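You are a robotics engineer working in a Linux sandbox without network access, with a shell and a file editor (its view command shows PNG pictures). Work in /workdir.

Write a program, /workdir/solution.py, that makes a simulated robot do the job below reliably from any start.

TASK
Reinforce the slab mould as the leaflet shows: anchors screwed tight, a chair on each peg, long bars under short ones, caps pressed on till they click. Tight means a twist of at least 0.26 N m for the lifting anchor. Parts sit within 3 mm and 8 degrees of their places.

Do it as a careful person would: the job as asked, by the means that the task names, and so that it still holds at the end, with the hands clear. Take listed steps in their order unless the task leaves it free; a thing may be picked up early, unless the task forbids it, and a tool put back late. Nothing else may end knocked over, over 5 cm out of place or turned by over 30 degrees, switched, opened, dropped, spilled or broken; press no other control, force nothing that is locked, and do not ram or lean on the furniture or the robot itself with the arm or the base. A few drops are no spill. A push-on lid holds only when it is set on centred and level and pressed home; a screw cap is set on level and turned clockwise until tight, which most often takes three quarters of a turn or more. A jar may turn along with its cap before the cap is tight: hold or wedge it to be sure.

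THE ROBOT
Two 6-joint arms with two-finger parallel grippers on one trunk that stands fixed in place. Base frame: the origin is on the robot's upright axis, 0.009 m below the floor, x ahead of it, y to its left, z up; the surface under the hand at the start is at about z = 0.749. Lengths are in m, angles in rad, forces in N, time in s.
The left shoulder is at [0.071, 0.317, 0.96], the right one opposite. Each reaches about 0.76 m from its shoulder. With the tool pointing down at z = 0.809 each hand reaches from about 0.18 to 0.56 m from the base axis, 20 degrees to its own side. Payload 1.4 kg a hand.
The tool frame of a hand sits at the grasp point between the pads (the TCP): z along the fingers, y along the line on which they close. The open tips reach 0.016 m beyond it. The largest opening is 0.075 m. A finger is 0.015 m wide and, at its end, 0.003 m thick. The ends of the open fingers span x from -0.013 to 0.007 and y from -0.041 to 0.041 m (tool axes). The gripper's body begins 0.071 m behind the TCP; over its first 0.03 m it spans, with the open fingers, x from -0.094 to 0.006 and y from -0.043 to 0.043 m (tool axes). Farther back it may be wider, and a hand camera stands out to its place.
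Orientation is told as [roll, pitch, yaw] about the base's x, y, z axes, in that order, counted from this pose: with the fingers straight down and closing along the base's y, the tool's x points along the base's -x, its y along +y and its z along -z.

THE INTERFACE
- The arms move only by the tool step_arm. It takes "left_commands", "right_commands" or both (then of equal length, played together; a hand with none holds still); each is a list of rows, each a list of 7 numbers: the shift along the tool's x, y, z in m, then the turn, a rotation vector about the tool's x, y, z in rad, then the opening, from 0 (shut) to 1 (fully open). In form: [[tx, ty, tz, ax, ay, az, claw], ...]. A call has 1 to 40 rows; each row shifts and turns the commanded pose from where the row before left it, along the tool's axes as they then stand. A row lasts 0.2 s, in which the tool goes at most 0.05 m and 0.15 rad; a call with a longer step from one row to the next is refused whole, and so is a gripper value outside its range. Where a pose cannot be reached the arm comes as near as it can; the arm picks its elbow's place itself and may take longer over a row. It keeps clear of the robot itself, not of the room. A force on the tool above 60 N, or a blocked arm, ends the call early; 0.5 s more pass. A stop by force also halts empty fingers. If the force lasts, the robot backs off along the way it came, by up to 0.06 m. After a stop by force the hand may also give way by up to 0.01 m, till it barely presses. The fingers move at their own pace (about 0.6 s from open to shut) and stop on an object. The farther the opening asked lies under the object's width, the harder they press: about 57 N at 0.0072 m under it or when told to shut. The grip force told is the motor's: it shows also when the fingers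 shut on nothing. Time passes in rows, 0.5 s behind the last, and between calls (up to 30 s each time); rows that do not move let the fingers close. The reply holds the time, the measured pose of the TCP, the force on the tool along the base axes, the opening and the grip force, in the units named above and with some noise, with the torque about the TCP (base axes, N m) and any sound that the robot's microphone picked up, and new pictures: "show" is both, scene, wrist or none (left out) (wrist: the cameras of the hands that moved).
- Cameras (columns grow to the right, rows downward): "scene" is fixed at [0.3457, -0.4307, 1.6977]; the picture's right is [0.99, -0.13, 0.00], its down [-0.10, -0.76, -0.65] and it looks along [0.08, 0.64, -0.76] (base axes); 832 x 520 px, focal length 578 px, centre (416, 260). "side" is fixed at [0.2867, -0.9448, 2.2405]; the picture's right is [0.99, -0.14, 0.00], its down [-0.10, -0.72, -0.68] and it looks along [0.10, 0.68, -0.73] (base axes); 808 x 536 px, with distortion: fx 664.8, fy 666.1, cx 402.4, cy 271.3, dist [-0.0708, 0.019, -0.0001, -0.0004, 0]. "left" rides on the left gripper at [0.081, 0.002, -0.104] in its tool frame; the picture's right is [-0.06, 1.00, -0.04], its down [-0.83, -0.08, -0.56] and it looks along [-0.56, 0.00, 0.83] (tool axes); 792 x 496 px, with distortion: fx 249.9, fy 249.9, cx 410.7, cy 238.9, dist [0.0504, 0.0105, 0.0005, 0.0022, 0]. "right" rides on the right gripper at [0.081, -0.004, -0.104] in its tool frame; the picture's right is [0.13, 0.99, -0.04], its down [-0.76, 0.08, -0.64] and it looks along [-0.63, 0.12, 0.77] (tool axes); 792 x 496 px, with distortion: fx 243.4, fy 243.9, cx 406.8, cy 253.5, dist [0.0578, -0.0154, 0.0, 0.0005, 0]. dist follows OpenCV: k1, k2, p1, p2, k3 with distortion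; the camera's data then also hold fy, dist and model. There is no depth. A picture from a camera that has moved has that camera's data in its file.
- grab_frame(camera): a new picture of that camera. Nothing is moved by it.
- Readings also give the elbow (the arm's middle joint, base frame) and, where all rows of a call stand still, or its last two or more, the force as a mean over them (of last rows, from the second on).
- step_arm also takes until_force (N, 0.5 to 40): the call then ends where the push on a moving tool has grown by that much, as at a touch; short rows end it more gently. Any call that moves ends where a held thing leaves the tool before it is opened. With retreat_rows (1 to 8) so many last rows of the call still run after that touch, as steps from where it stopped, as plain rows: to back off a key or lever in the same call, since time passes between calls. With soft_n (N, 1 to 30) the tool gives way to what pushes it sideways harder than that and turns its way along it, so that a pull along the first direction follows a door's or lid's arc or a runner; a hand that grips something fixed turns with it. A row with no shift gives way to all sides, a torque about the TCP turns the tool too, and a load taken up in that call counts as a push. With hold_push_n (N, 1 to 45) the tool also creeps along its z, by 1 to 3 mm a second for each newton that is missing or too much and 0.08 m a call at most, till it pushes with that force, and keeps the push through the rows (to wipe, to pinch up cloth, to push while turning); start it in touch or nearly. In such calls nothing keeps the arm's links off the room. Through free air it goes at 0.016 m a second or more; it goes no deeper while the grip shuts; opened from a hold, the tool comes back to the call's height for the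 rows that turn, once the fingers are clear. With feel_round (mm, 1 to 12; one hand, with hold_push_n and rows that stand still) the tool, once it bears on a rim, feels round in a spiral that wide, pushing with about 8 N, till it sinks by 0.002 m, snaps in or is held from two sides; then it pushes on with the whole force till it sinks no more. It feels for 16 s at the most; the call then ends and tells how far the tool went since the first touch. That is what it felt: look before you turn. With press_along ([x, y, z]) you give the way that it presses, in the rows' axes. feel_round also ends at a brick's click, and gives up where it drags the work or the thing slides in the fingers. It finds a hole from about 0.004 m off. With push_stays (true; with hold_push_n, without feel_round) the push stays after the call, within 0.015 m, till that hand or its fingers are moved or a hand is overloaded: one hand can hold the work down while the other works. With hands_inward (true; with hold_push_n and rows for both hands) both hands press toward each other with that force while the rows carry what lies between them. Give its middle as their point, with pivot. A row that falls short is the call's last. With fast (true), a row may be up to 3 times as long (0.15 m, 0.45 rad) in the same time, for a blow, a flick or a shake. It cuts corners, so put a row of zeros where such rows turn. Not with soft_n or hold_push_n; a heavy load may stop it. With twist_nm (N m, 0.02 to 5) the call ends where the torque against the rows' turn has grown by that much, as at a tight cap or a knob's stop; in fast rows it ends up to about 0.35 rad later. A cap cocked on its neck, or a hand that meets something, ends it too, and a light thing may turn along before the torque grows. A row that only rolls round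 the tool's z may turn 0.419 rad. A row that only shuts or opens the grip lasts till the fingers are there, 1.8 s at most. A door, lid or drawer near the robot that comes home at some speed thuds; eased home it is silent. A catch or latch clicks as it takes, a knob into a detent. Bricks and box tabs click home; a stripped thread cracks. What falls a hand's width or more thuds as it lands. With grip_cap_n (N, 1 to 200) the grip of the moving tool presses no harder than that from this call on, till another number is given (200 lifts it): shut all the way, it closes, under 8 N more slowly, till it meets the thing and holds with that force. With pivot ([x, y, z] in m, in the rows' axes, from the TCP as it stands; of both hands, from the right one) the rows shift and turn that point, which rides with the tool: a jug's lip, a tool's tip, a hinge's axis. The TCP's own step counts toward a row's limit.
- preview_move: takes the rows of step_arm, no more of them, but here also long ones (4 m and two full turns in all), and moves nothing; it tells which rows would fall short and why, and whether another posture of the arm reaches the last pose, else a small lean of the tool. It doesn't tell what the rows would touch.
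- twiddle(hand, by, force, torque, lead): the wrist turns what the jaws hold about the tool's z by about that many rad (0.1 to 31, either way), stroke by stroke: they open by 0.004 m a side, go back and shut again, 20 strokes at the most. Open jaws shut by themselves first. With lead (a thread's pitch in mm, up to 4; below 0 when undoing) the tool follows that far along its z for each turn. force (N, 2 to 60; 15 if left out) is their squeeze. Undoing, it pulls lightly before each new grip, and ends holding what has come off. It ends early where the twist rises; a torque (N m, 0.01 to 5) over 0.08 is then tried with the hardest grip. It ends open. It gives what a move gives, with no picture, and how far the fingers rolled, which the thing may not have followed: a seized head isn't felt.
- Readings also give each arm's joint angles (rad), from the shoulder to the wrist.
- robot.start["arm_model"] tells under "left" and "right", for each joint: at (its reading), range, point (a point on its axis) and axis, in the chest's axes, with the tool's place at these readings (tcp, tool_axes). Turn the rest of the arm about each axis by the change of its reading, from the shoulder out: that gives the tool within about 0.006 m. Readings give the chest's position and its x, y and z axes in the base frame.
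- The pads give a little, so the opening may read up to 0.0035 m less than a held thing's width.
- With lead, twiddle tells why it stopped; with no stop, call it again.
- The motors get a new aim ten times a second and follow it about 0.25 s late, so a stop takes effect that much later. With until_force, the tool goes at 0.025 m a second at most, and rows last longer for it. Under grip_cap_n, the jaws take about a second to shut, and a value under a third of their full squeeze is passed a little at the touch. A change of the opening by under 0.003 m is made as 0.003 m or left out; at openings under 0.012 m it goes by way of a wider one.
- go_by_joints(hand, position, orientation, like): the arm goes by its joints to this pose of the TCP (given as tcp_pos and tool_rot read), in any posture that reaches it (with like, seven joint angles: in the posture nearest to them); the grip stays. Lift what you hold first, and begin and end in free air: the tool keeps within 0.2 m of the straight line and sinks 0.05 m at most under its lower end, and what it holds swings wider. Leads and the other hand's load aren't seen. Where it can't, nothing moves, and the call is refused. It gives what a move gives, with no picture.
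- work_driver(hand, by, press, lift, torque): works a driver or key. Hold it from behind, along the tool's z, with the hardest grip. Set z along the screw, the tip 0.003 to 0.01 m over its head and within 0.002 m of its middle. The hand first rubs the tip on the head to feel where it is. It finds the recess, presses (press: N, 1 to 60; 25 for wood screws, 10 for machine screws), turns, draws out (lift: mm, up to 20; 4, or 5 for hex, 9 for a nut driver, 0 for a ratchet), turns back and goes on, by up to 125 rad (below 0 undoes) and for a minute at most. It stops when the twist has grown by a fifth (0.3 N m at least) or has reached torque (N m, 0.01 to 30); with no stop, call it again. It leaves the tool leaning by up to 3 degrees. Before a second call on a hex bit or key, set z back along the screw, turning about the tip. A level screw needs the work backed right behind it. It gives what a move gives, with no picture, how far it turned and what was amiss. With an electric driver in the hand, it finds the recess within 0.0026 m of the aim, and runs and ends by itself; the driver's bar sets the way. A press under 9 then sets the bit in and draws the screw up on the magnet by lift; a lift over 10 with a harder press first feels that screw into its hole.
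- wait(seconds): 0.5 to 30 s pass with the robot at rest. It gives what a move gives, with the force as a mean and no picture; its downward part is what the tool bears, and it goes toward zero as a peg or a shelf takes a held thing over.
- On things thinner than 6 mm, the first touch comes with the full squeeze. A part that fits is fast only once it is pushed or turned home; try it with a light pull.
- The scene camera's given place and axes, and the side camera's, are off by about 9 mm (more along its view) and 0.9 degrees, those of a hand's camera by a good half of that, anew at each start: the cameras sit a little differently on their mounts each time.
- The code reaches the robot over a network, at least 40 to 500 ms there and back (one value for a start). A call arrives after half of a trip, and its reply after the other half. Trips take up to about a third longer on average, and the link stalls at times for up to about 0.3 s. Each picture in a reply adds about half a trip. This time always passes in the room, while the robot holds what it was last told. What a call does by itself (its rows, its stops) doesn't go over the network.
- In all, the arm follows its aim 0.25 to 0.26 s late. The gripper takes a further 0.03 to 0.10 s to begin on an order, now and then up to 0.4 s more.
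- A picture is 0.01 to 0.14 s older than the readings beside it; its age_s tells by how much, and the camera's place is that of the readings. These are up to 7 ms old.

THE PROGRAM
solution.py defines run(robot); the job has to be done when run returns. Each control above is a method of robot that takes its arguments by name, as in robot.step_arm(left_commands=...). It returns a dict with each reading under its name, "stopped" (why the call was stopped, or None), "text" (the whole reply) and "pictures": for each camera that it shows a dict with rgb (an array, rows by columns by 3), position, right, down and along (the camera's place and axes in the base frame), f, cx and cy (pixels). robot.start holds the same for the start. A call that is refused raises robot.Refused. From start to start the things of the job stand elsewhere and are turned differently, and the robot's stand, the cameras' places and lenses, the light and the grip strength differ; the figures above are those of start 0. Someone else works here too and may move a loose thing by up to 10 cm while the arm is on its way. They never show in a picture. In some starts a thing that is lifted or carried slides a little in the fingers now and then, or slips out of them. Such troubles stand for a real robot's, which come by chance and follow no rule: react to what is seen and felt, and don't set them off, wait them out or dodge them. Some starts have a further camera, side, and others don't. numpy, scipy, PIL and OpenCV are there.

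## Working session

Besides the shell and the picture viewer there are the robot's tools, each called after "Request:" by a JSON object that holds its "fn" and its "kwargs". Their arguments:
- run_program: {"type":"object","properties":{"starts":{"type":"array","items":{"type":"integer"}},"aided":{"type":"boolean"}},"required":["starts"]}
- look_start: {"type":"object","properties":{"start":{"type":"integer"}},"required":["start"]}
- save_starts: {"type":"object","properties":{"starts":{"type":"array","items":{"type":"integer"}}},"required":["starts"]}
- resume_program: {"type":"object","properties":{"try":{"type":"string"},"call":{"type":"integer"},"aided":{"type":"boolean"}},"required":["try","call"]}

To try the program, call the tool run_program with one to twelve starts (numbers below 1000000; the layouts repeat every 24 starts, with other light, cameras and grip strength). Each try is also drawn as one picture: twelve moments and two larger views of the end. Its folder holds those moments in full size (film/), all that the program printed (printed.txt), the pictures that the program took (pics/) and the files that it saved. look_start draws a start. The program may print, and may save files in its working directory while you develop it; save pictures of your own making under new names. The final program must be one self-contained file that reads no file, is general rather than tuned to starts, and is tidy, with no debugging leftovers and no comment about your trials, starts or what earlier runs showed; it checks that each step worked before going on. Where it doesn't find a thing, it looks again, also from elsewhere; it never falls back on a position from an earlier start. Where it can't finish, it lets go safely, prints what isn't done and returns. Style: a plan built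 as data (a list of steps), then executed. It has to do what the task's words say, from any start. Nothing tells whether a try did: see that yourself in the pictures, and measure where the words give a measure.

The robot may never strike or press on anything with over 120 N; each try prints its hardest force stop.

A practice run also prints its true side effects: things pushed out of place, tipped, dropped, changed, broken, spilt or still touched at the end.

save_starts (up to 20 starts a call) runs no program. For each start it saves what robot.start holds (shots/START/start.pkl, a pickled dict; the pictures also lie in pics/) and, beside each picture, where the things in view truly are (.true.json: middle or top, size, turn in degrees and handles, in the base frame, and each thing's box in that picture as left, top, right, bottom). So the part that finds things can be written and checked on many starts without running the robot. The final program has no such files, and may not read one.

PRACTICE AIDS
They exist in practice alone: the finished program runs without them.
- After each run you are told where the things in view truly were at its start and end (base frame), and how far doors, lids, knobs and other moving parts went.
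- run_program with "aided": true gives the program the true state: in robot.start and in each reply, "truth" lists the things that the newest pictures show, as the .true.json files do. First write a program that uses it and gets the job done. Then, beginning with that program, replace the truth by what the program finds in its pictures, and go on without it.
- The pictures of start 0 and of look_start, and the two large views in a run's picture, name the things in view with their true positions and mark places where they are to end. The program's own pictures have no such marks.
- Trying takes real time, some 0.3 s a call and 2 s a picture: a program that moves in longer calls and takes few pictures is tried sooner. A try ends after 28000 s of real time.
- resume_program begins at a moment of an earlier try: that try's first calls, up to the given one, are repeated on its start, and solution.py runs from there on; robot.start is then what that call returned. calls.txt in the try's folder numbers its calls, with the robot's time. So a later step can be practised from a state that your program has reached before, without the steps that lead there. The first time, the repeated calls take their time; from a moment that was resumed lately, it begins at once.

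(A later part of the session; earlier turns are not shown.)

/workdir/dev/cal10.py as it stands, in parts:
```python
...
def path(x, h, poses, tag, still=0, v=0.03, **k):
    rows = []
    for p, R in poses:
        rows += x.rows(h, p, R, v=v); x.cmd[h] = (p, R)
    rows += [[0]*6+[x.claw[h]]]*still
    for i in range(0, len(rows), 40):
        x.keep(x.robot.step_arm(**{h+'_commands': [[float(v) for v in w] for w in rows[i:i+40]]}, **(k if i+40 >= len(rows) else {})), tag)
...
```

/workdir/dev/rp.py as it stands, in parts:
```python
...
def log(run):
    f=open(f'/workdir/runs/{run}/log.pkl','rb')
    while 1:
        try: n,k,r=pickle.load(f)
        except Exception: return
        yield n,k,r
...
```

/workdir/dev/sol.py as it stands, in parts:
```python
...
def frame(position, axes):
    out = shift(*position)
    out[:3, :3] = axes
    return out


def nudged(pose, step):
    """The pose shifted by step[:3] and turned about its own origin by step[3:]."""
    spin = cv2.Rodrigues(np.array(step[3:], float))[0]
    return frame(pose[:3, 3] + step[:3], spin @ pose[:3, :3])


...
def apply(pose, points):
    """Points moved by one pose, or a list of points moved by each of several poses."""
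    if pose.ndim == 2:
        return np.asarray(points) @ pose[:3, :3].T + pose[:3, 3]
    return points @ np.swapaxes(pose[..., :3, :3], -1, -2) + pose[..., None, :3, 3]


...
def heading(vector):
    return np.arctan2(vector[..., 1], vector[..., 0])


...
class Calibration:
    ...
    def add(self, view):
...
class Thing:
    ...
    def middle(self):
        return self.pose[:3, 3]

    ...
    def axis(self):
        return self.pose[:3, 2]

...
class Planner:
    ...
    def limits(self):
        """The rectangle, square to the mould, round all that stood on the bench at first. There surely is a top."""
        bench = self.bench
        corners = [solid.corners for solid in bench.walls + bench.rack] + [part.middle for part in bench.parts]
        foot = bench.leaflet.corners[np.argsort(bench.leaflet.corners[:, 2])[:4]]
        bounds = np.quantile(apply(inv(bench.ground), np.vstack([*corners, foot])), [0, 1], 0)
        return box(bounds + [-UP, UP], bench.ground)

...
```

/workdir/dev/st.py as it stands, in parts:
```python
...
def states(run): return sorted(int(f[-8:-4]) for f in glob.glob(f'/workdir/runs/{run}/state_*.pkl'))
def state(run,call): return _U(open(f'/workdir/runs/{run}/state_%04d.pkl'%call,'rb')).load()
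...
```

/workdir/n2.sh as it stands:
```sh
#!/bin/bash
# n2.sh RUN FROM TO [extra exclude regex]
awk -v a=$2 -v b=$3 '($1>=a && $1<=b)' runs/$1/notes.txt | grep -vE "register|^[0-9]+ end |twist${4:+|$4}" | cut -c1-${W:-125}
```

```bash
cd /workdir && W=150 ./n2.sh 053_start414 50 545 "servo" | head -120
```

```text
54 search [] [('anchor', 0.28), ('anchor', 0.23), ('anchor', 0.22)]
54 STEP 0 anchor at 0, -55 mm cpu 93.12
54 LEG right 5.00 False [0.299 -0.24 0.748] [0.267 -0.081 0.76]
56 sight anchor 0.75 201 [-1.7 1.2 0.0 -0.0 -0.0 -7.0]
66 take 33.78
67 hold 32.80 0.80 120 [-0.0 0.0 -0.0 3.5 12.0 5.0]
69 TEXT step_arm heard: thud, thud
69 TEXT step_arm stopped in row 31 (right hand): the held thing left the tool; the commanded pose is now the measured one
71 TROUBLE the anchor is not where it was 
78 search ['anchor'] [('anchor', 0.66), ('anchor', 0.66), ('anchor', 0.42)]
81 search ['anchor'] [('anchor', 0.49), ('anchor', 0.45), ('anchor', 0.4)]
83 search ['anchor'] [('anchor', 0.46), ('anchor', 0.42), ('anchor', 0.4)]
85 search ['anchor'] [('anchor', 0.46), ('anchor', 0.4), ('anchor', 0.36)]
87 search ['anchor'] [('anchor', 0.41), ('anchor', 0.4), ('anchor', 0.31)]
90 search ['anchor'] [('anchor', 0.72), ('anchor', 0.64), ('anchor', 0.41)]
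92 search ['anchor'] [('anchor', 0.41), ('anchor', 0.4), ('anchor', 0.31)]
95 search ['anchor'] [('anchor', 0.41), ('anchor', 0.35), ('anchor', 0.31)]
97 search ['anchor'] [('anchor', 0.38), ('anchor', 0.35), ('anchor', 0.31)]
100 search ['anchor'] [('anchor', 0.38), ('anchor', 0.35), ('anchor', 0.31)]
103 search ['anchor'] [('anchor', 0.35), ('anchor', 0.31), ('anchor', 0.28)]
105 LEG right 5.34 False [0.646 -0.052 0.748] [0.259 -0.268 0.748]
107 sight anchor 0.86 208 [0.4 -0.5 -0.3 -0.0 0.0 -4.2]
110 sight anchor 0.82 222 [1.1 -0.6 0.5 -0.0 -0.0 -2.0]
113 take 25.54
114 hold 24.80 0.77 78 [0.4 -0.0 0.2 -0.6 -5.5 -0.9]
116 hold 24.80 0.76 78 [0.1 -0.0 0.0 1.1 2.5 1.7]
119 hold 24.80 0.92 79 [-0.1 0.0 -0.2 -0.3 -9.3 -0.5]
124 LEG left 3.23 False [0.259 -0.268 0.748] [0.256 -0.208 0.76]
128 sight anchor 0.71 193 [-3.3 1.8 0.0 0.0 0.0 11.9]
135 take 25.13
136 hold 24.40 0.81 162 [-3.1 -0.0 -0.1 -0.8 -117.8 -0.7]
136 TROUBLE the anchor is held so that it can't be put there 
136 LEG left inf True None [0.445 0.107 0.781]
136 AWAY 0.79 [0.099 0.991 0.091 0.282 -0.254 0.751]
138 hold 24.40 0.71 159 [-0.8 -0.3 -0.3 -2.3 14.9 -2.6]
141 hold 24.40 0.71 158 [-0.092 -0.058 0.085 -0.243 -0.403 -0.261]
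146 LEG left 3.11 False [0.282 -0.253 0.75] [0.473 0.274 0.781]
148 sight anchor 0.53 180 [-1.3 8.0 -0.0 0.0 -0.0 33.8]
148 TROUBLE the anchor has moved 
148 LEG left 3.22 False [0.281 -0.245 0.75] [0.462 0.253 0.781]
150 sight anchor 0.61 179 [0.1 0.3 -0.1 0.0 -0.0 -27.6]
156 take 25.13
157 hold 24.40 0.64 167 [-4.1 0.1 4.4 1.4 -58.0 1.2]
159 hold 24.40 0.96 170 [0.173 0.027 -0.111 0.293 0.973 0.286]
162 hold 24.40 0.96 170 [0.051 -0.005 -0.028 -0.044 0.847 -0.04]
167 LEG left 1.18 True [0.462 0.253 0.781] [0.445 0.107 0.781]
169 sight anchor 0.84 223 [1.3 3.0 0.0 0.0 -0.0 -0.0]
175 take 33.78
176 hold 32.80 0.94 226 [-1.0 0.1 0.2 2.0 -26.0 -0.0]
178 hold 32.80 0.96 226 [-0.2 0.0 0.2 1.4 -2.6 0.0]
181 hold 32.80 0.90 226 [-0.1 0.0 0.2 -1.3 2.8 -0.0]
187 seat [-0.4 -0.1 -1.8]
188 stroke 34 3.39 [-0.1 -0.2 0.08] [2.9 -1.8 2.0] [-0.499 0.82 -0.228] False
189 pull [-0.014 0.961 0.405] [-4.5 2.4 -7.2]
195 take 33.78
196 stroke 34 3.38 [-0.07 -0.1 0.11] [0.4 -1.2 0.6] [0.7 3.0 -0.7] False
201 take 33.78
202 stroke 34 3.38 [-0.02 -0.1 0.02] [4.6 -2.8 -0.4] [0.6 2.8 -0.7] False
207 take 33.78
208 stroke 34 3.38 [-0.03 0.18 0.08] [3.7 -1.9 1.2] [0.9 3.1 -1.1] False
213 take 33.78
214 stroke 34 3.38 [0.17 0.09 0.1] [5.0 -4.5 -0.1] [1.4 3.4 -0.6] False
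219 take 33.78
220 stroke 34 3.38 [-0.01 -0.17 0.03] [2.9 -2.8 0.5] [1.0 2.9 -0.8] False
225 take 33.78
226 TEXT step_arm stopped in row 22 (left hand): the torque grew by the amount asked; the commanded pose is now the measured one
233 stroke 34 2.21 [0.06 -0.01 0.8] [5.2 -2.9 0.3] [-1.1 1.9 -0.4] True
244 inspect anchor 0.77 696 [0.1 0.1 -1.5 1.5 -3.7 0.0]
244 SITS anchor [0.1 0.2 -0.8 1.8 -3.6 0.0]
244 STEP 1 anchor at 0, 55 mm cpu 156.59
251 search ['anchor'] [('anchor', 0.57), ('anchor', 0.56), ('anchor', 0.49)]
253 search ['anchor'] [('anchor', 0.58), ('anchor', 0.57), ('anchor', 0.44)]
255 search ['anchor'] [('anchor', 0.41), ('anchor', 0.32), ('anchor', 0.27)]
257 search ['anchor'] [('anchor', 0.42), ('anchor', 0.32), ('anchor', 0.3)]
259 search ['anchor'] [('anchor', 0.4), ('anchor', 0.38), ('anchor', 0.32)]
261 search ['anchor'] [('anchor', 0.38), ('anchor', 0.32), ('anchor', 0.31)]
263 search ['anchor'] [('anchor', 0.32), ('anchor', 0.31), ('anchor', 0.31)]
266 search ['anchor'] [('anchor', 0.32), ('anchor', 0.31), ('anchor', 0.31)]
269 search ['anchor'] [('anchor', 0.33), ('anchor', 0.32), ('anchor', 0.31)]
272 search ['anchor'] [('anchor', 0.33), ('anchor', 0.33), ('anchor', 0.32)]
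276 search ['anchor'] [('anchor', 0.37), ('anchor', 0.33), ('anchor', 0.32)]
287 search ['anchor'] [('anchor', 0.43), ('anchor', 0.42), ('anchor', 0.4)]
289 search ['anchor'] [('anchor', 0.44), ('anchor', 0.34), ('anchor', 0.31)]
291 search ['anchor'] [('anchor', 0.32), ('anchor', 0.31), ('anchor', 0.31)]
294 search ['anchor'] [('anchor', 0.32), ('anchor', 0.31), ('anchor', 0.31)]
297 search ['anchor'] [('anchor', 0.34), ('anchor', 0.31), ('anchor', 0.22)]
299 search ['anchor'] [('anchor', 0.37), ('anchor', 0.34), ('anchor', 0.29)]
302 search ['anchor'] [('anchor', 0.37), ('anchor', 0.22), ('anchor', 0.21)]
305 search ['anchor'] [('anchor', 0.37), ('anchor', 0.29), ('anchor', 0.25)]
308 search ['anchor'] [('anchor', 0.36), ('anchor', 0.29), ('anchor', 0.28)]
310 search ['anchor'] [('anchor', 0.36), ('anchor', 0.29), ('anchor', 0.28)]
312 search ['anchor'] [('anchor', 0.3), ('anchor', 0.29), ('anchor', 0.25)]
324 search ['anchor'] [('anchor', 0.67), ('anchor', 0.41), ('anchor', 0.38)]
326 search [] [('anchor', 0.37), ('anchor', 0.31), ('anchor', 0.27)]
326 LEG right 2.35 False [0.522 -0.19 0.76] [0.322 -0.161 0.76]
328 sight anchor 0.31 160 [-10.3 -0.5 0.0 -0.0 -0.0 -0.0]
334 inspect anchor 0.14 584 [0.6 0.2 -2.3 38.0 3.6 0.0]
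334 TROUBLE the anchor is not where it was 
340 search [] [('anchor', 0.37), ('anchor', 0.26), ('anchor', 0.23)]
340 LEG right 5.23 False [0.52 -0.194 0.76] [0.273 -0.26 0.748]
342 sight anchor 0.45 209 [-3.1 -3.3 0.0 -0.0 -0.0 -0.0]
348 inspect anchor 0.36 443 [0.1 -0.2 -1.6 5.5 6.3 -0.0]
348 TROUBLE the anchor is not where it was 
354 search ['anchor'] [('anchor', 0.47), ('anchor', 0.45), ('anchor', 0.38)]
357 search ['anchor'] [('anchor', 0.45), ('anchor', 0.38), ('anchor', 0.37)]
360 search ['anchor'] [('anchor', 0.36), ('anchor', 0.32), ('anchor', 0.3)]
362 search ['anchor'] [('anchor', 0.36), ('anchor', 0.32), ('anchor', 0.3)]
364 search ['anchor'] [('anchor', 0.35), ('anchor', 0.32), ('anchor', 0.3)]
366 search ['anchor'] [('anchor', 0.35), ('anchor', 0.3), ('anchor', 0.24)]
368 search ['anchor'] [('anchor', 0.3), ('anchor', 0.21), ('anchor', 0.2)]
371 search ['anchor'] [('anchor', 0.3), ('anchor', 0.21), ('anchor', 0.2)]
374 search ['anchor'] [('anchor', 0.3), ('anchor', 0.2), ('anchor', 0.19)]
377 search ['anchor'] [('anchor', 0.3), ('anchor', 0.2), ('anchor', 0.19)]
379 search ['anchor'] [('anchor', 0.4), ('anchor', 0.3), ('anchor', 0.29)]
388 search ['anchor'] [('anchor', 0.35), ('anchor', 0.32), ('anchor', 0.31)]
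390 search ['anchor'] [('anchor', 0.39), ('anchor', 0.38), ('anchor', 0.28)]
392 search ['anchor'] [('anchor', 0.38), ('anchor', 0.34), ('anchor', 0.25)]
394 search ['anchor'] [('anchor', 0.41), ('anchor', 0.4), ('anchor', 0.38)]
396 search ['anchor'] [('anchor', 0.38), ('anchor', 0.24), ('anchor', 0.23)]
399 search ['anchor'] [('anchor', 0.38), ('anchor', 0.24), ('anchor', 0.23)]
```

```bash
cd /workdir/dev && cat st.py rp.py pic.py seq.py tiles.py ed.py | head -120; cd .. ; python3 - <<'E'
import sys; sys.path.insert(0,'dev')
import os; os.chdir('dev')
from st import *
for r,c in (('053_start412',56),('053_start414',54),('053_start414',244)):
    w=state(r,c)
    print(r,c, 'mould', w.bench.mould.middle.round(3))
    for p in w.bench.parts: print('  ',p.kind.name,p.middle.round(3),p.axis.round(2),round(p.match,2),p.seen)
E
```

```text
from rp import *
class _U(pickle.Unpickler):
    def persistent_load(s,i): return None if i=='_spy' else getattr(sol,i)
def states(run): return sorted(int(f[-8:-4]) for f in glob.glob(f'/workdir/runs/{run}/state_*.pkl'))
def state(run,call): return _U(open(f'/workdir/runs/{run}/state_%04d.pkl'%call,'rb')).load()
def views_of(run,a=0,b=9999):
    """(call, worker at step start, worker at step end, view)"""
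    S=states(run); w=nx=None
    for i,(n,k,r) in enumerate(log(run)):
        if i>b: return
        if w and isinstance(r,dict):
            w.rig.read(r)
            for arm in w.rig.arms:
                if i>=a and arm.name in r['pictures']: arm.drift=np.eye(4); yield i,w,nx,View(arm,dec(r)['pictures'][arm.name])
        if i in S and (S[-1]==i or S[S.index(i)+1]>=a): w=state(run,i); nx=state(run,S[S.index(i)+1]) if i!=S[-1] else None
import sys,pickle,time,os,glob
import sol
from sol import *
np.set_printoptions(precision=4,suppress=True,linewidth=170)
def log(run):
    f=open(f'/workdir/runs/{run}/log.pkl','rb')
    while 1:
        try: n,k,r=pickle.load(f)
        except Exception: return
        yield n,k,r
def dec(r): return dict(r,pictures={c:dict(v,rgb=cv2.imdecode(v['rgb'],1)) for c,v in r['pictures'].items()})
class End(BaseException): pass
class Replay:
    class Refused(Exception): pass
    def __init__(s,run): s.it=log(run); s.start=dec(next(s.it)[2]); s.n=0
    def __getattr__(s,name):
        def call(**k):
            try: n,k0,r=next(s.it)
            except StopIteration: raise End()
            s.n+=1; assert n==name,(s.n,n,name)
            if isinstance(r,str): raise s.Refused(r)
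            return dec(r)
        return call
def save(im,name='a'): cv2.imwrite(f'/workdir/v/{name}.png',np.clip(im,0,255).astype(np.uint8)[...,::-1] if im.ndim==3 else np.clip(im,0,255).astype(np.uint8))
def mont(T,cols):
    T=[np.dstack([t]*3) if t.ndim==2 else t for t in T]; H=max(t.shape[0] for t in T);W=max(t.shape[1] for t in T); M=np.zeros((H*((len(T)+cols-1)//cols),W*cols,3),np.float32)
    for i,t in enumerate(T): M[i//cols*H:i//cols*H+t.shape[0],i%cols*W:i%cols*W+t.shape[1]]=t
    return M
def tile(view,things,S=300,mask=None,gamma=.7,pad=1.25):
    pts=np.vstack([view.outline(t.pieces,view.clear if mask is None else mask)[0] for t in things]); 
    uv=view.project(np.vstack(things[0].pieces)); uv=np.clip(uv,0,[792,496]); c=(uv.max(0)+uv.min(0))/2; k=S/((uv.max(0)-uv.min(0)).max()*pad+6)
    im=cv2.warpAffine(view.rgb,np.array([[k,0,S/2-k*c[0]],[0,k,S/2-k*c[1]]]),(S,S),flags=cv2.INTER_CUBIC); im=(255*(im/255.)**gamma).astype(np.uint8)
    for u in view.project(pts): cv2.circle(im,tuple(np.round(((u-c)*k+S/2)*16).astype(int).tolist()),8 if k>2 else 1,(0,255,255),-1,8,4)
    return im
def photo(sights,cells,normal=UP,power=2):
    tot=0;w=1e-9
    for v,m in sights:
        px=v.project(cells); t=v.eye-cells; s=sample(m,px,False)*(0.3*np.maximum(t@normal,0)/(t**2).sum(-1))**power; tot=tot+v.colour(px)*s[...,None]; w=w+s
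    return tot/w[...,None]
def ruled(im,n):
    im=im.copy(); h,w=im.shape[:2]; im[h//2%n::n,::4]=255,0,0; im[::4,w//2%n::n]=255,0,0; im[h//2]=im[:,w//2]=0,0,255; return im
def cal(n): return pickle.load(open(f'/workdir/cal/{n}.pkl','rb'))
def bench_of(n): return cal(n)[:4]
ALL=[CAP]*6+[CHAIR]*6+[ANCHOR]*2+[LONG_BAR]*2+[SHORT_BAR]*3
def scene(n,light=True):
    rig,b,views,truth,parts=cal('l'*light+str(n)); K={k.name:k for k in ALL}; b.mould=replace(b.mould,kind=MOULD); b.tall=b.walls+[b.leaflet,box(TRUNK)]
    b.parts=[Thing(K[k],p,b.size) for k,p in parts]
    return rig,b,views,truth
def goals(b):
    P=lambda p,z:b.mould.pose@shift(*(np.array(p)+[0,0,z])*b.size)
    return [(ANCHOR,P(s,28.2)) for s in STUDS]+[(CHAIR,P(s,23.4)) for s in PEGS]+[(LONG_BAR,P([x,0,0],25.4)@turn(2,PI/2)@turn(1,PI/2)) for x in (60,-60)]+[(SHORT_BAR,P([0,y,0],35.4)@turn(1,PI/2)) for y in (-110,0,110)]+[(CAP,P(s,51.4)) for s in PEGS]
# pic.py RUN call [call...] : hand-camera pictures of those calls
from rp import *
run=sorted(glob.glob('/workdir/runs/'+sys.argv[1]+'*'))[-1].split('/')[-1]; W=list(map(int,sys.argv[2:])); T=[]
for i,(n,k,r) in enumerate(log(run)):
    if i in W and isinstance(r,dict):
        for c,p in dec(r)['pictures'].items():
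            im=(255*(p['rgb']/255.)**.75).astype(np.uint8)[:430,130:690].copy(); cv2.putText(im,f'{i} {c}',(2,14),0,.5,(255,0,0)); T.append(im)
    if i>max(W): break
save(mont(T,min(len(T),2)))
# seq.py RUN FROM TO [STEP] [cols]: pictures of a run's pics folder
import sys,glob,json,cv2,numpy as np
from rp import mont
run=sys.argv[1]; a,b=int(sys.argv[2]),int(sys.argv[3]); st=int(sys.argv[4]) if len(sys.argv)>4 else 1; cols=int(sys.argv[5]) if len(sys.argv)>5 else 5
F=[f for f in sorted(glob.glob(f'../runs/{run}/pics/*.png'),key=lambda f:int(f.split('/')[-1].split('_')[0])) if a<=int(f.split('/')[-1].split('_')[0])<=b][::st]
T=[]; w=1400//cols
for f in F:
    im=cv2.imread(f)[...,::-1]; im=cv2.resize(im,(w,w*496//792),interpolation=cv2.INTER_AREA); im=(255*(im/255.)**.75).astype(np.uint8).copy(); cv2.putText(im,f.split('/')[-1][:-4],(4,14),0,.45,(255,0,0),1); T.append(im)
cv2.imwrite('../v/a.png',mont(T,cols).astype(np.uint8)[...,::-1]); print(len(F))
import sys,glob,cv2,numpy as np
d=sorted(glob.glob('/workdir/runs/'+(sys.argv[1] if sys.argv[1]!='-' else '')+'*'))[-1]
a,b=int(sys.argv[2]),int(sys.argv[3]); cols=int(sys.argv[4]) if len(sys.argv)>4 else 6
T=[cv2.imread(f) for f in sorted(glob.glob(d+'/tiles/*.png')) if a<=int(f.split('/')[-1][:4])<=b]
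H,W=T[0].shape[:2]; M=np.zeros((H*((len(T)+cols-1)//cols),W*min(cols,len(T)),3),np.uint8)
for i,t in enumerate(T): M[i//cols*H:i//cols*H+H,i%cols*W:i%cols*W+W]=t
import os
if os.path.exists('/workdir/v/a.png'): os.remove('/workdir/v/a.png')
cv2.imwrite('/workdir/v/a.png',M)
def sub(f,a,b,c=1):
    import glob; f=glob.glob('/workdir/src/'+f+'*')[0]
    s=open(f).read(); assert a in s,(f,a); open(f,'w').write(s.replace(a,b,c))
def between(f,a,b,new):
    import glob; f=glob.glob('/workdir/src/'+f+'*')[0]
    s=open(f).read(); i=s.index(a); j=s.index(b,i+1) if b else len(s); open(f,'w').write(s[:i]+new+s[j:])
053_start412 56 mould [0.489 0.263 0.768]
   cap [ 0.726 -0.179  0.755] [-0.  0.  1.] 0.94 341
   cap [0.747 0.066 0.755] [-0. -0.  1.] 0.93 340
   cap [ 0.63  -0.064  0.755] [-0.  0.  1.] 0.92 398
   cap [ 0.754 -0.035  0.755] [-0. -0.  1.] 0.93 345
   cap [ 0.532 -0.163  0.755] [-0.  0.  1.] 0.86 355
   cap [0.608 0.019 0.755] [-0.  0.  1.] 0.84 381
   long bar [0.427 0.547 0.767] [0.98 0.21 0.  ] 0.91 1167
   long bar [0.436 0.508 0.768] [0.98 0.21 0.  ] 0.87 1108
   short bar [0.402 0.664 0.768] [0.98 0.21 0.  ] 0.9 1091
   short bar [0.419 0.586 0.768] [0.98 0.21 0.  ] 0.91 975
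   short bar [0.411 0.623 0.768] [0.98 0.21 0.  ] 0.88 1057
   chair [ 0.615 -0.16   0.77 ] [0. 0. 1.] 0.94 678
   chair [0.693 0.002 0.77 ] [ 0. -0.  1.] 0.93 669
   chair [ 0.433 -0.207  0.77 ] [0. 0. 1.] 0.93 601
   chair [ 0.427 -0.12   0.77 ] [0. 0. 1.] 0.93 621
   chair [ 0.446 -0.061  0.77 ] [0. 0. 1.] 0.91 683
   chair [0.346 0.094 0.77 ] [-0.  0.  1.] 0.88 649
   anchor [0.368 0.031 0.762] [-0.39  0.92  0.08] 0.85 608
   anchor [ 0.87  -0.01   0.762] [ 0.94 -0.34  0.08] 0.85 411
053_start414 54 mould [0.45  0.16  0.753]
   cap [ 0.434 -0.115  0.741] [-0.  0.  1.] 0.9 450
   cap [ 0.364 -0.077  0.741] [-0.  0.  1.] 0.89 446
   cap [ 0.466 -0.26   0.741] [-0.  0.  1.] 0.91 378
   cap [0.272 0.273 0.741] [-0.  0.  1.] 0.87 435
   cap [ 0.311 -0.033  0.741] [-0. -0.  1.] 0.85 376
   cap [ 0.495 -0.09   0.741] [-0. -0.  1.] 0.86 386
   long bar [0.471 0.411 0.753] [ 1.   -0.09 -0.  ] 0.85 1843
   long bar [0.475 0.451 0.753] [ 1.   -0.09 -0.  ] 0.87 1716
   short bar [0.484 0.568 0.753] [ 1.   -0.09  0.  ] 0.88 1237
   short bar [0.481 0.529 0.753] [ 1.   -0.09 -0.  ] 0.86 1211
   short bar [0.477 0.49  0.753] [ 1.   -0.09  0.  ] 0.87 1307
   chair [ 0.426 -0.363  0.756] [-0. -0.  1.] 0.95 653
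   chair [ 0.359 -0.312  0.756] [ 0. -0.  1.] 0.93 629
   chair [ 0.542 -0.258  0.756] [-0. -0.  1.] 0.94 648
   chair [ 0.38  -0.204  0.756] [ 0. -0.  1.] 0.93 660
   chair [ 0.616 -0.139  0.756] [0. 0. 1.] 0.94 761
   chair [ 0.693 -0.141  0.756] [ 0. -0.  1.] 0.93 777
   anchor [ 0.299 -0.24   0.748] [ 0.42 -0.91  0.08] 0.86 596
   anchor [ 0.646 -0.052  0.748] [1.   0.03 0.08] 0.88 498
053_start414 244 mould [0.45  0.16  0.753]
   cap [ 0.434 -0.115  0.741] [-0.  0.  1.] 0.9 450
   cap [ 0.364 -0.077  0.741] [-0.  0.  1.] 0.89 446
   cap [ 0.466 -0.26   0.741] [-0.  0.  1.] 0.91 378
   cap [0.272 0.273 0.741] [-0.  0.  1.] 0.87 435
   cap [ 0.311 -0.033  0.741] [-0. -0.  1.] 0.85 376
   cap [ 0.495 -0.09   0.741] [-0. -0.  1.] 0.86 386
   long bar [0.471 0.411 0.753] [ 1.   -0.09 -0.  ] 0.85 1843
   long bar [0.475 0.451 0.753] [ 1.   -0.09 -0.  ] 0.87 1716
   short bar [0.484 0.568 0.753] [ 1.   -0.09  0.  ] 0.88 1237
   short bar [0.481 0.529 0.753] [ 1.   -0.09 -0.  ] 0.86 1211
   short bar [0.477 0.49  0.753] [ 1.   -0.09  0.  ] 0.87 1307
   chair [ 0.426 -0.363  0.756] [-0. -0.  1.] 0.95 653
   chair [ 0.359 -0.312  0.756] [ 0. -0.  1.] 0.93 629
   chair [ 0.542 -0.258  0.756] [-0. -0.  1.] 0.94 648
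   chair [ 0.38  -0.204  0.756] [ 0. -0.  1.] 0.93 660
   chair [ 0.616 -0.139  0.756] [0. 0. 1.] 0.94 761
   chair [ 0.693 -0.141  0.756] [ 0. -0.  1.] 0.93 777
   anchor [0.445 0.107 0.78 ] [-0. -0.  1.] 0.88 498
```

View /workdir/runs/053_start412/film.png

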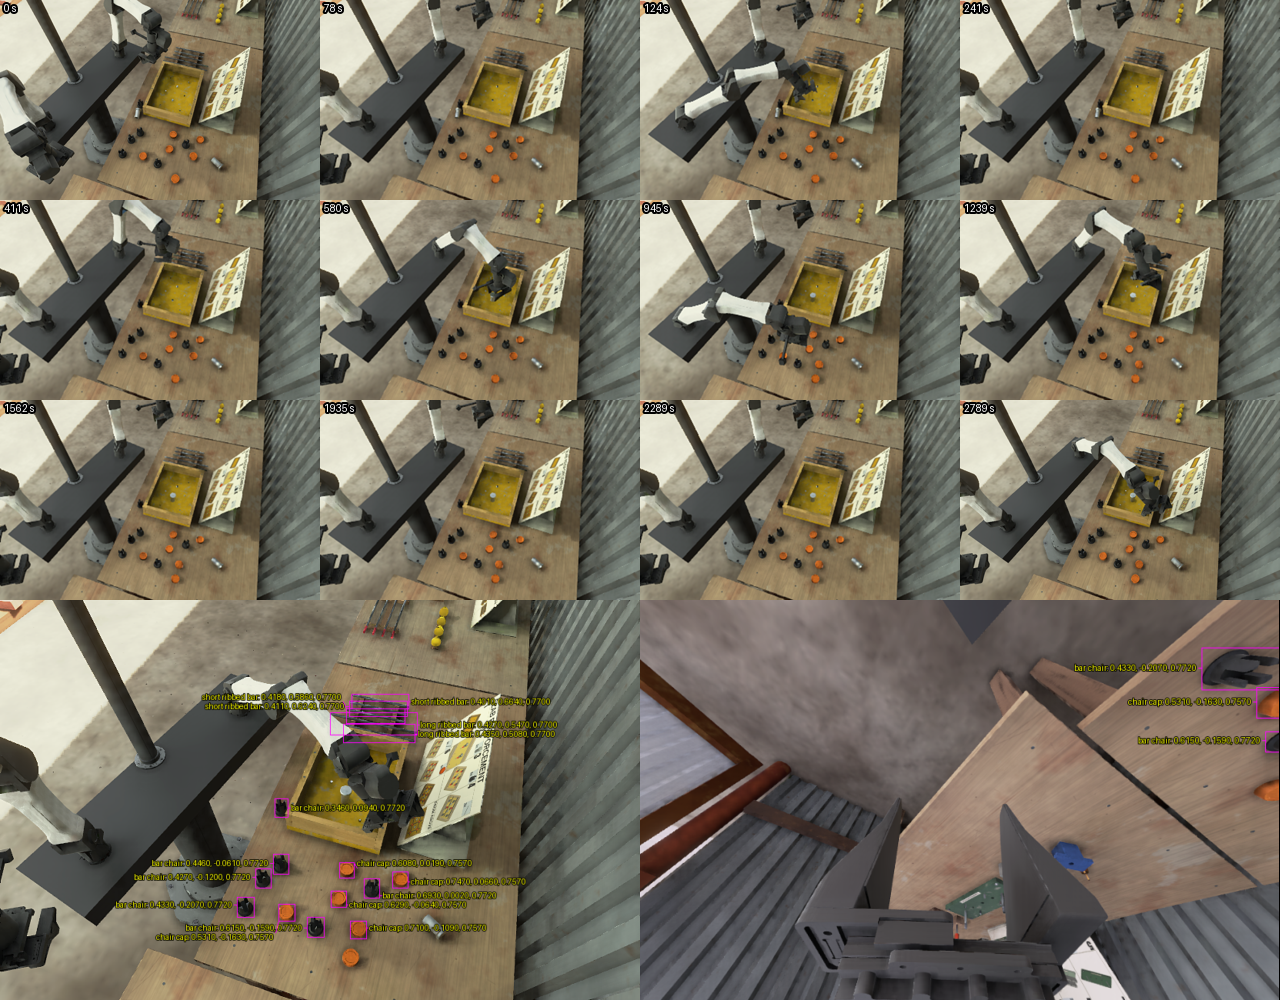

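```bash
cd /workdir; python3 - <<'E'
import sys; sys.path.insert(0,'dev')
import os; os.chdir('dev')
from st import *
import glob
rows=[]
for d in sorted(glob.glob('/workdir/runs/*')):
    r=d.split('/')[-1]; S=states(r)
    if not S: continue
    try: w=state(r,S[0])
    except Exception as e: continue
    if S[0]>90: continue
    n=int(r.split('start')[1].split('_')[0])
    st=[(min(np.hypot(p.middle[0]-.06,p.middle[1]-s*.3) for s in (1,-1)),p.kind.name) for p in w.bench.parts]
    st.sort(reverse=True)
    rows.append((n%24,n,r,w.bench.mould.middle[:2].round(3),round(float(np.degrees(heading(w.bench.mould.pose[:3,0])))),[(round(a,2),b) for a,b in st[:3]]))
seen=set()
for r in sorted(rows,key=lambda r:r[:3]):
    k=(r[1],tuple(r[3].round(2)))
    if k in seen: continue
    seen.add(k); print(*r[:1],r[2],r[3],r[4],' '.join('%.2f%s'%(a,b[:3]) for a,b in r[5]))
E
```

```text
0 036_start312 [0.411 0.413] 14 0.72cha 0.67cha 0.61cha
0 040_start360 [0.411 0.413] 14 0.72cha 0.67cha 0.60cha
0 052_start408 [0.411 0.413] 14 0.72cha 0.67cha 0.60cha
1 036_start313 [0.391 0.252] -6 0.65cap 0.56cha 0.55cha
1 040_start361 [0.391 0.252] -6 0.65cap 0.56cha 0.54anc
1 052_start409 [0.392 0.253] -6 0.65cap 0.56cha 0.54anc
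2 036_start314 [0.459 0.049] 5 0.69cap 0.65cha 0.64cap
2 039_start338 [0.459 0.049] 5 0.69cap 0.65cha 0.64cap
2 053_start410 [0.459 0.049] 5 0.69cap 0.65cha 0.64cap
3 036_start315 [0.403 0.105] -13 0.56cha 0.55cha 0.53cha
3 039_start339 [0.403 0.104] -13 0.56cha 0.55cha 0.53cha
4 036_start316 [ 0.532 -0.16 ] -33 0.70sho 0.69sho 0.68sho
4 040_start364 [ 0.531 -0.16 ] -33 0.70sho 0.69sho 0.67sho
4 052_start412 [ 0.532 -0.16 ] -33 0.70sho 0.69sho 0.67sho
4 053_start412 [0.489 0.263] 12 0.86anc 0.74cap 0.73cap
5 026_start245 [ 0.389 -0.01 ] 4 0.62cha 0.60cap 0.57cha
5 028_start269 [ 0.389 -0.009] 4 0.62cha 0.60cap 0.57cha
5 031_start293 [ 0.388 -0.01 ] 4 0.62cha 0.60cap 0.57cha
5 036_start317 [ 0.401 -0.006] 5 0.64cha 0.61cap 0.58cha
5 040_start365 [ 0.401 -0.007] 5 0.64cha 0.61cap 0.58cha
5 053_start413 [ 0.401 -0.006] 5 0.64cha 0.61cap 0.58cha
6 028_start246 [0.448 0.167] -4 0.66cha 0.64anc 0.59cha
6 031_start270 [0.448 0.168] -4 0.66cha 0.64anc 0.59cha
6 036_start318 [0.449 0.16 ] -5 0.65cha 0.64anc 0.58cha
6 052_start414 [0.449 0.16 ] -5 0.65cha 0.64anc 0.58cha
7 036_start319 [0.429 0.373] 6 0.64cha 0.60cha 0.58sho
7 039_start343 [0.429 0.373] 6 0.64cha 0.60cha 0.58sho
7 053_start415 [0.43  0.373] 6 0.64cha 0.60cha 0.58sho
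8 036_start320 [ 0.444 -0.001] -2 0.68cha 0.66cap 0.64anc
8 040_start368 [ 0.445 -0.001] -2 0.68cha 0.66cap 0.64anc
9 036_start321 [ 0.39 -0.26] -2 0.66cap 0.58cap 0.57anc
9 042_start393 [ 0.389 -0.261] -2 0.65cap 0.58cap 0.57anc
10 036_start322 [0.403 0.073] 0 0.63cha 0.59cha 0.58cap
10 042_start394 [0.403 0.073] 0 0.63cha 0.59cha 0.58cap
11 040_start371 [0.439 0.154] -3 0.63anc 0.58cha 0.56anc
11 042_start395 [0.439 0.154] -3 0.63anc 0.58cha 0.56anc
12 037_start324 [0.405 0.027] -3 0.61cha 0.59cha 0.55cap
12 042_start396 [0.405 0.027] -3 0.61cha 0.59cha 0.55cap
13 037_start325 [ 0.475 -0.194] -1 0.66cha 0.64cha 0.61cap
13 042_start397 [0.429 0.256] 0 0.61cap 0.60cap 0.59anc
14 037_start326 [0.447 0.063] -12 0.66cha 0.61cha 0.58cap
14 042_start398 [0.447 0.063] -12 0.66cha 0.61cha 0.58cap
15 037_start327 [0.403 0.253] 9 0.68cap 0.58anc 0.57anc
15 042_start399 [0.403 0.253] 9 0.68cap 0.58anc 0.57anc
16 028_start256 [0.357 0.392] 12 0.64cap 0.63anc 0.55cap
16 031_start280 [0.397 0.196] 12 0.73anc 0.69cap 0.60cha
16 031_start304 [0.398 0.197] 12 0.73anc 0.69cap 0.60cha
16 037_start328 [0.405 0.197] 12 0.74anc 0.70cap 0.61cha
16 042_start400 [0.406 0.198] 12 0.74anc 0.70cap 0.61cha
17 028_start257 [0.493 0.093] -13 0.61cha 0.60cha 0.56sho
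17 031_start281 [0.493 0.094] -13 0.61cha 0.60cha 0.56sho
17 037_start329 [0.504 0.093] -14 0.61cha 0.61cha 0.57sho
17 044_start401 [0.505 0.093] -14 0.61cha 0.61cha 0.57sho
18 037_start330 [0.5   0.123] -2 0.74cha 0.68cha 0.66cap
18 039_start354 [0.5   0.123] -2 0.74cha 0.68cha 0.66cap
18 040_start378 [0.5   0.122] -2 0.74cha 0.68cha 0.66cap
18 044_start402 [0.5   0.122] -2 0.74cha 0.68cha 0.66cap
19 037_start331 [0.408 0.292] 12 0.68cap 0.56cap 0.54cha
19 044_start403 [0.408 0.292] 12 0.68cap 0.56cap 0.54cha
20 037_start332 [0.499 0.103] -15 0.69cap 0.65cha 0.65cha
20 039_start356 [0.498 0.104] -15 0.69cap 0.65cha 0.65cha
20 044_start404 [0.499 0.104] -15 0.69cap 0.65cha 0.65cha
21 039_start357 [0.496 0.051] -11 0.63anc 0.62cap 0.56sho
21 052_start405 [0.496 0.051] -11 0.63anc 0.62cap 0.56sho
22 037_start334 [0.393 0.36 ] 9 0.71cap 0.68cha 0.63cap
22 052_start406 [0.393 0.36 ] 9 0.71cap 0.68cha 0.63cap
23 028_start263 [ 0.358 -0.271] -6 0.65cap 0.59cap 0.54cha
23 037_start335 [0.397 0.025] -7 0.57cap 0.52cha 0.50cha
23 052_start407 [0.397 0.025] -7 0.57cap 0.52cha 0.50cha
```

View /workdir/runs/053_start414/film.png

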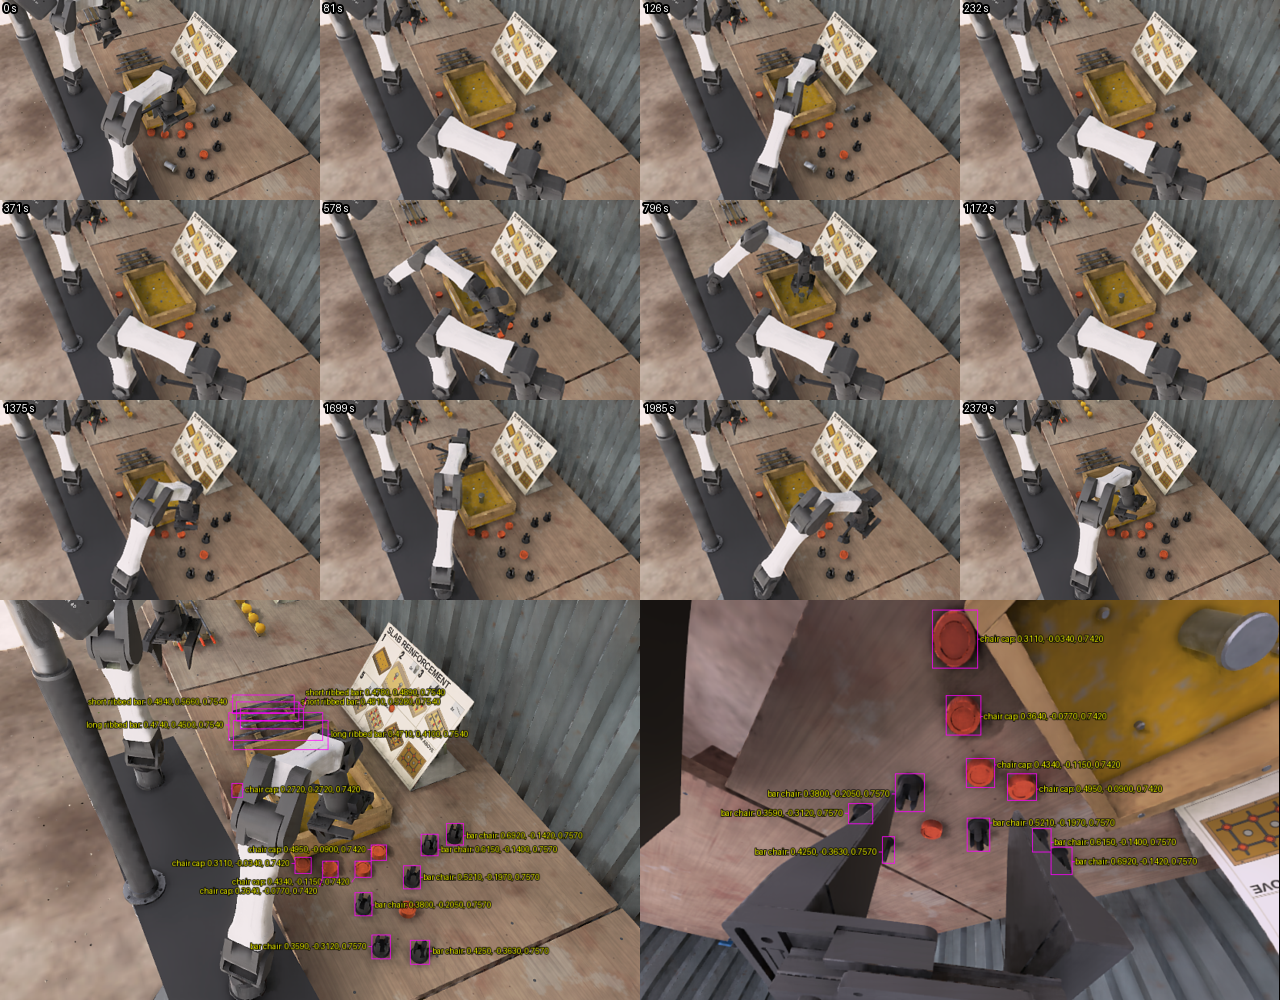

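```bash
cd /workdir/dev; python3 - <<'E'
from st import *
run='053_start414'
w=state(run,54); b=w.bench
print('limits',w.planner.limits.pose[:3,3],w.planner.limits.half, 'height',b.height, 'local',apply(inv(b.ground),w.planner.limits.pose[:3,3]))
for i,(n,k,r) in enumerate(log(run)):
    if 64<=i<=72 and isinstance(r,dict):
        print(i,n,r['right_tcp_pos'],r['right_tool_rot'],r['right_finger_gap'],len(k.get('right_commands',[])), apply(inv(b.ground),np.array(r['right_tcp_pos'])))
        if i==69:
            T=last
            for j,row in enumerate(k['right_commands']):
                T=T@nudged(np.eye(4),np.array(row[:6])); print('   ',j+1,T[:3,3].round(3),T[:3,2].round(2))
        last=frame(r['right_tcp_pos'],Rotation.from_euler('xyz',r['right_tool_rot']).as_matrix()*[-1,1,-1])
    if i>72: break
E
python3 pic.py 053_start414 56 67 73 75 78 81
```

```text
limits [0.486  0.107  0.7716] [0.2275 0.4733 1.0425] height 0.7330973734390521 local [ 0.0408 -0.0499  0.0385]
64 step_arm [0.3076, -0.2619, 0.7639] [0.332, -0.534, 1.795] 0.0608 1 [-0.1056 -0.4325  0.0308]
65 step_arm [0.3074, -0.2632, 0.7606] [0.327, -0.538, 1.794] 0.0608 1 [-0.1057 -0.4339  0.0275]
66 step_arm [0.3081, -0.2635, 0.7604] [0.323, -0.536, 1.796] 0.0328 3 [-0.1049 -0.4341  0.0273]
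67 step_arm [0.3159, -0.2604, 0.8096] [0.33, -0.534, 1.795] 0.0328 7 [-0.0974 -0.4303  0.0765]
68 go_by_joints [0.3159, -0.2604, 0.8096] [0.33, -0.534, 1.795] 0.0328 0 [-0.0974 -0.4303  0.0765]
69 step_arm [0.2619, -0.1221, 0.9376] [0.552, 0.658, -0.475] 0.0 40 [-0.163  -0.2971  0.2045]
    1 [ 0.318 -0.26   0.835] [-0.42  0.4  -0.82]
    2 [ 0.318 -0.26   0.862] [-0.41  0.39 -0.82]
    3 [ 0.316 -0.26   0.889] [-0.41  0.39 -0.82]
    4 [ 0.311 -0.26   0.915] [-0.4   0.39 -0.83]
    5 [ 0.308 -0.258  0.914] [-0.4   0.4  -0.83]
    6 [ 0.304 -0.256  0.913] [-0.39  0.41 -0.82]
    7 [ 0.3   -0.253  0.912] [-0.38  0.43 -0.82]
    8 [ 0.296 -0.249  0.911] [-0.37  0.44 -0.82]
    9 [ 0.293 -0.245  0.911] [-0.36  0.45 -0.82]
    10 [ 0.289 -0.241  0.91 ] [-0.35  0.46 -0.81]
    11 [ 0.285 -0.237  0.91 ] [-0.35  0.47 -0.81]
    12 [ 0.281 -0.232  0.91 ] [-0.34  0.49 -0.81]
    13 [ 0.278 -0.227  0.91 ] [-0.33  0.5  -0.8 ]
    14 [ 0.274 -0.222  0.91 ] [-0.32  0.51 -0.8 ]
    15 [ 0.271 -0.217  0.91 ] [-0.32  0.52 -0.79]
    16 [ 0.268 -0.211  0.911] [-0.31  0.54 -0.79]
    17 [ 0.266 -0.205  0.911] [-0.3   0.55 -0.78]
    18 [ 0.263 -0.199  0.912] [-0.29  0.56 -0.77]
    19 [ 0.261 -0.193  0.913] [-0.29  0.57 -0.77]
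    20 [ 0.259 -0.187  0.914] [-0.28  0.58 -0.76]
    21 [ 0.258 -0.18   0.916] [-0.28  0.6  -0.75]
    22 [ 0.256 -0.174  0.917] [-0.27  0.61 -0.75]
    23 [ 0.255 -0.168  0.918] [-0.26  0.62 -0.74]
    24 [ 0.255 -0.162  0.92 ] [-0.26  0.63 -0.73]
    25 [ 0.255 -0.155  0.921] [-0.25  0.64 -0.72]
    26 [ 0.255 -0.15   0.923] [-0.25  0.65 -0.72]
    27 [ 0.255 -0.144  0.925] [-0.24  0.66 -0.71]
    28 [ 0.256 -0.138  0.926] [-0.24  0.67 -0.7 ]
    29 [ 0.256 -0.133  0.928] [-0.24  0.69 -0.69]
    30 [ 0.257 -0.127  0.929] [-0.23  0.7  -0.68]
    31 [ 0.259 -0.122  0.931] [-0.23  0.71 -0.67]
    32 [ 0.26  -0.118  0.932] [-0.23  0.72 -0.66]
    33 [ 0.262 -0.113  0.933] [-0.22  0.73 -0.65]
    34 [ 0.264 -0.109  0.934] [-0.22  0.74 -0.64]
    35 [ 0.266 -0.105  0.935] [-0.22  0.75 -0.63]
    36 [ 0.268 -0.102  0.936] [-0.21  0.76 -0.62]
    37 [ 0.27  -0.098  0.937] [-0.21  0.77 -0.61]
    38 [ 0.272 -0.095  0.937] [-0.21  0.78 -0.59]
    39 [ 0.274 -0.093  0.937] [-0.21  0.79 -0.58]
    40 [ 0.278 -0.092  0.91 ] [-0.21  0.79 -0.58]
70 go_by_joints [0.2622, -0.1223, 0.9374] [0.551, 0.658, -0.477] 0.0 0 [-0.1627 -0.2973  0.2043]
71 go_by_joints [0.2623, -0.1224, 0.9374] [0.551, 0.658, -0.477] 0.0 0 [-0.1626 -0.2974  0.2043]
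72 go_by_joints [0.2623, -0.1224, 0.9374] [0.551, 0.658, -0.477] 0.0 0 [-0.1626 -0.2974  0.2043]
```

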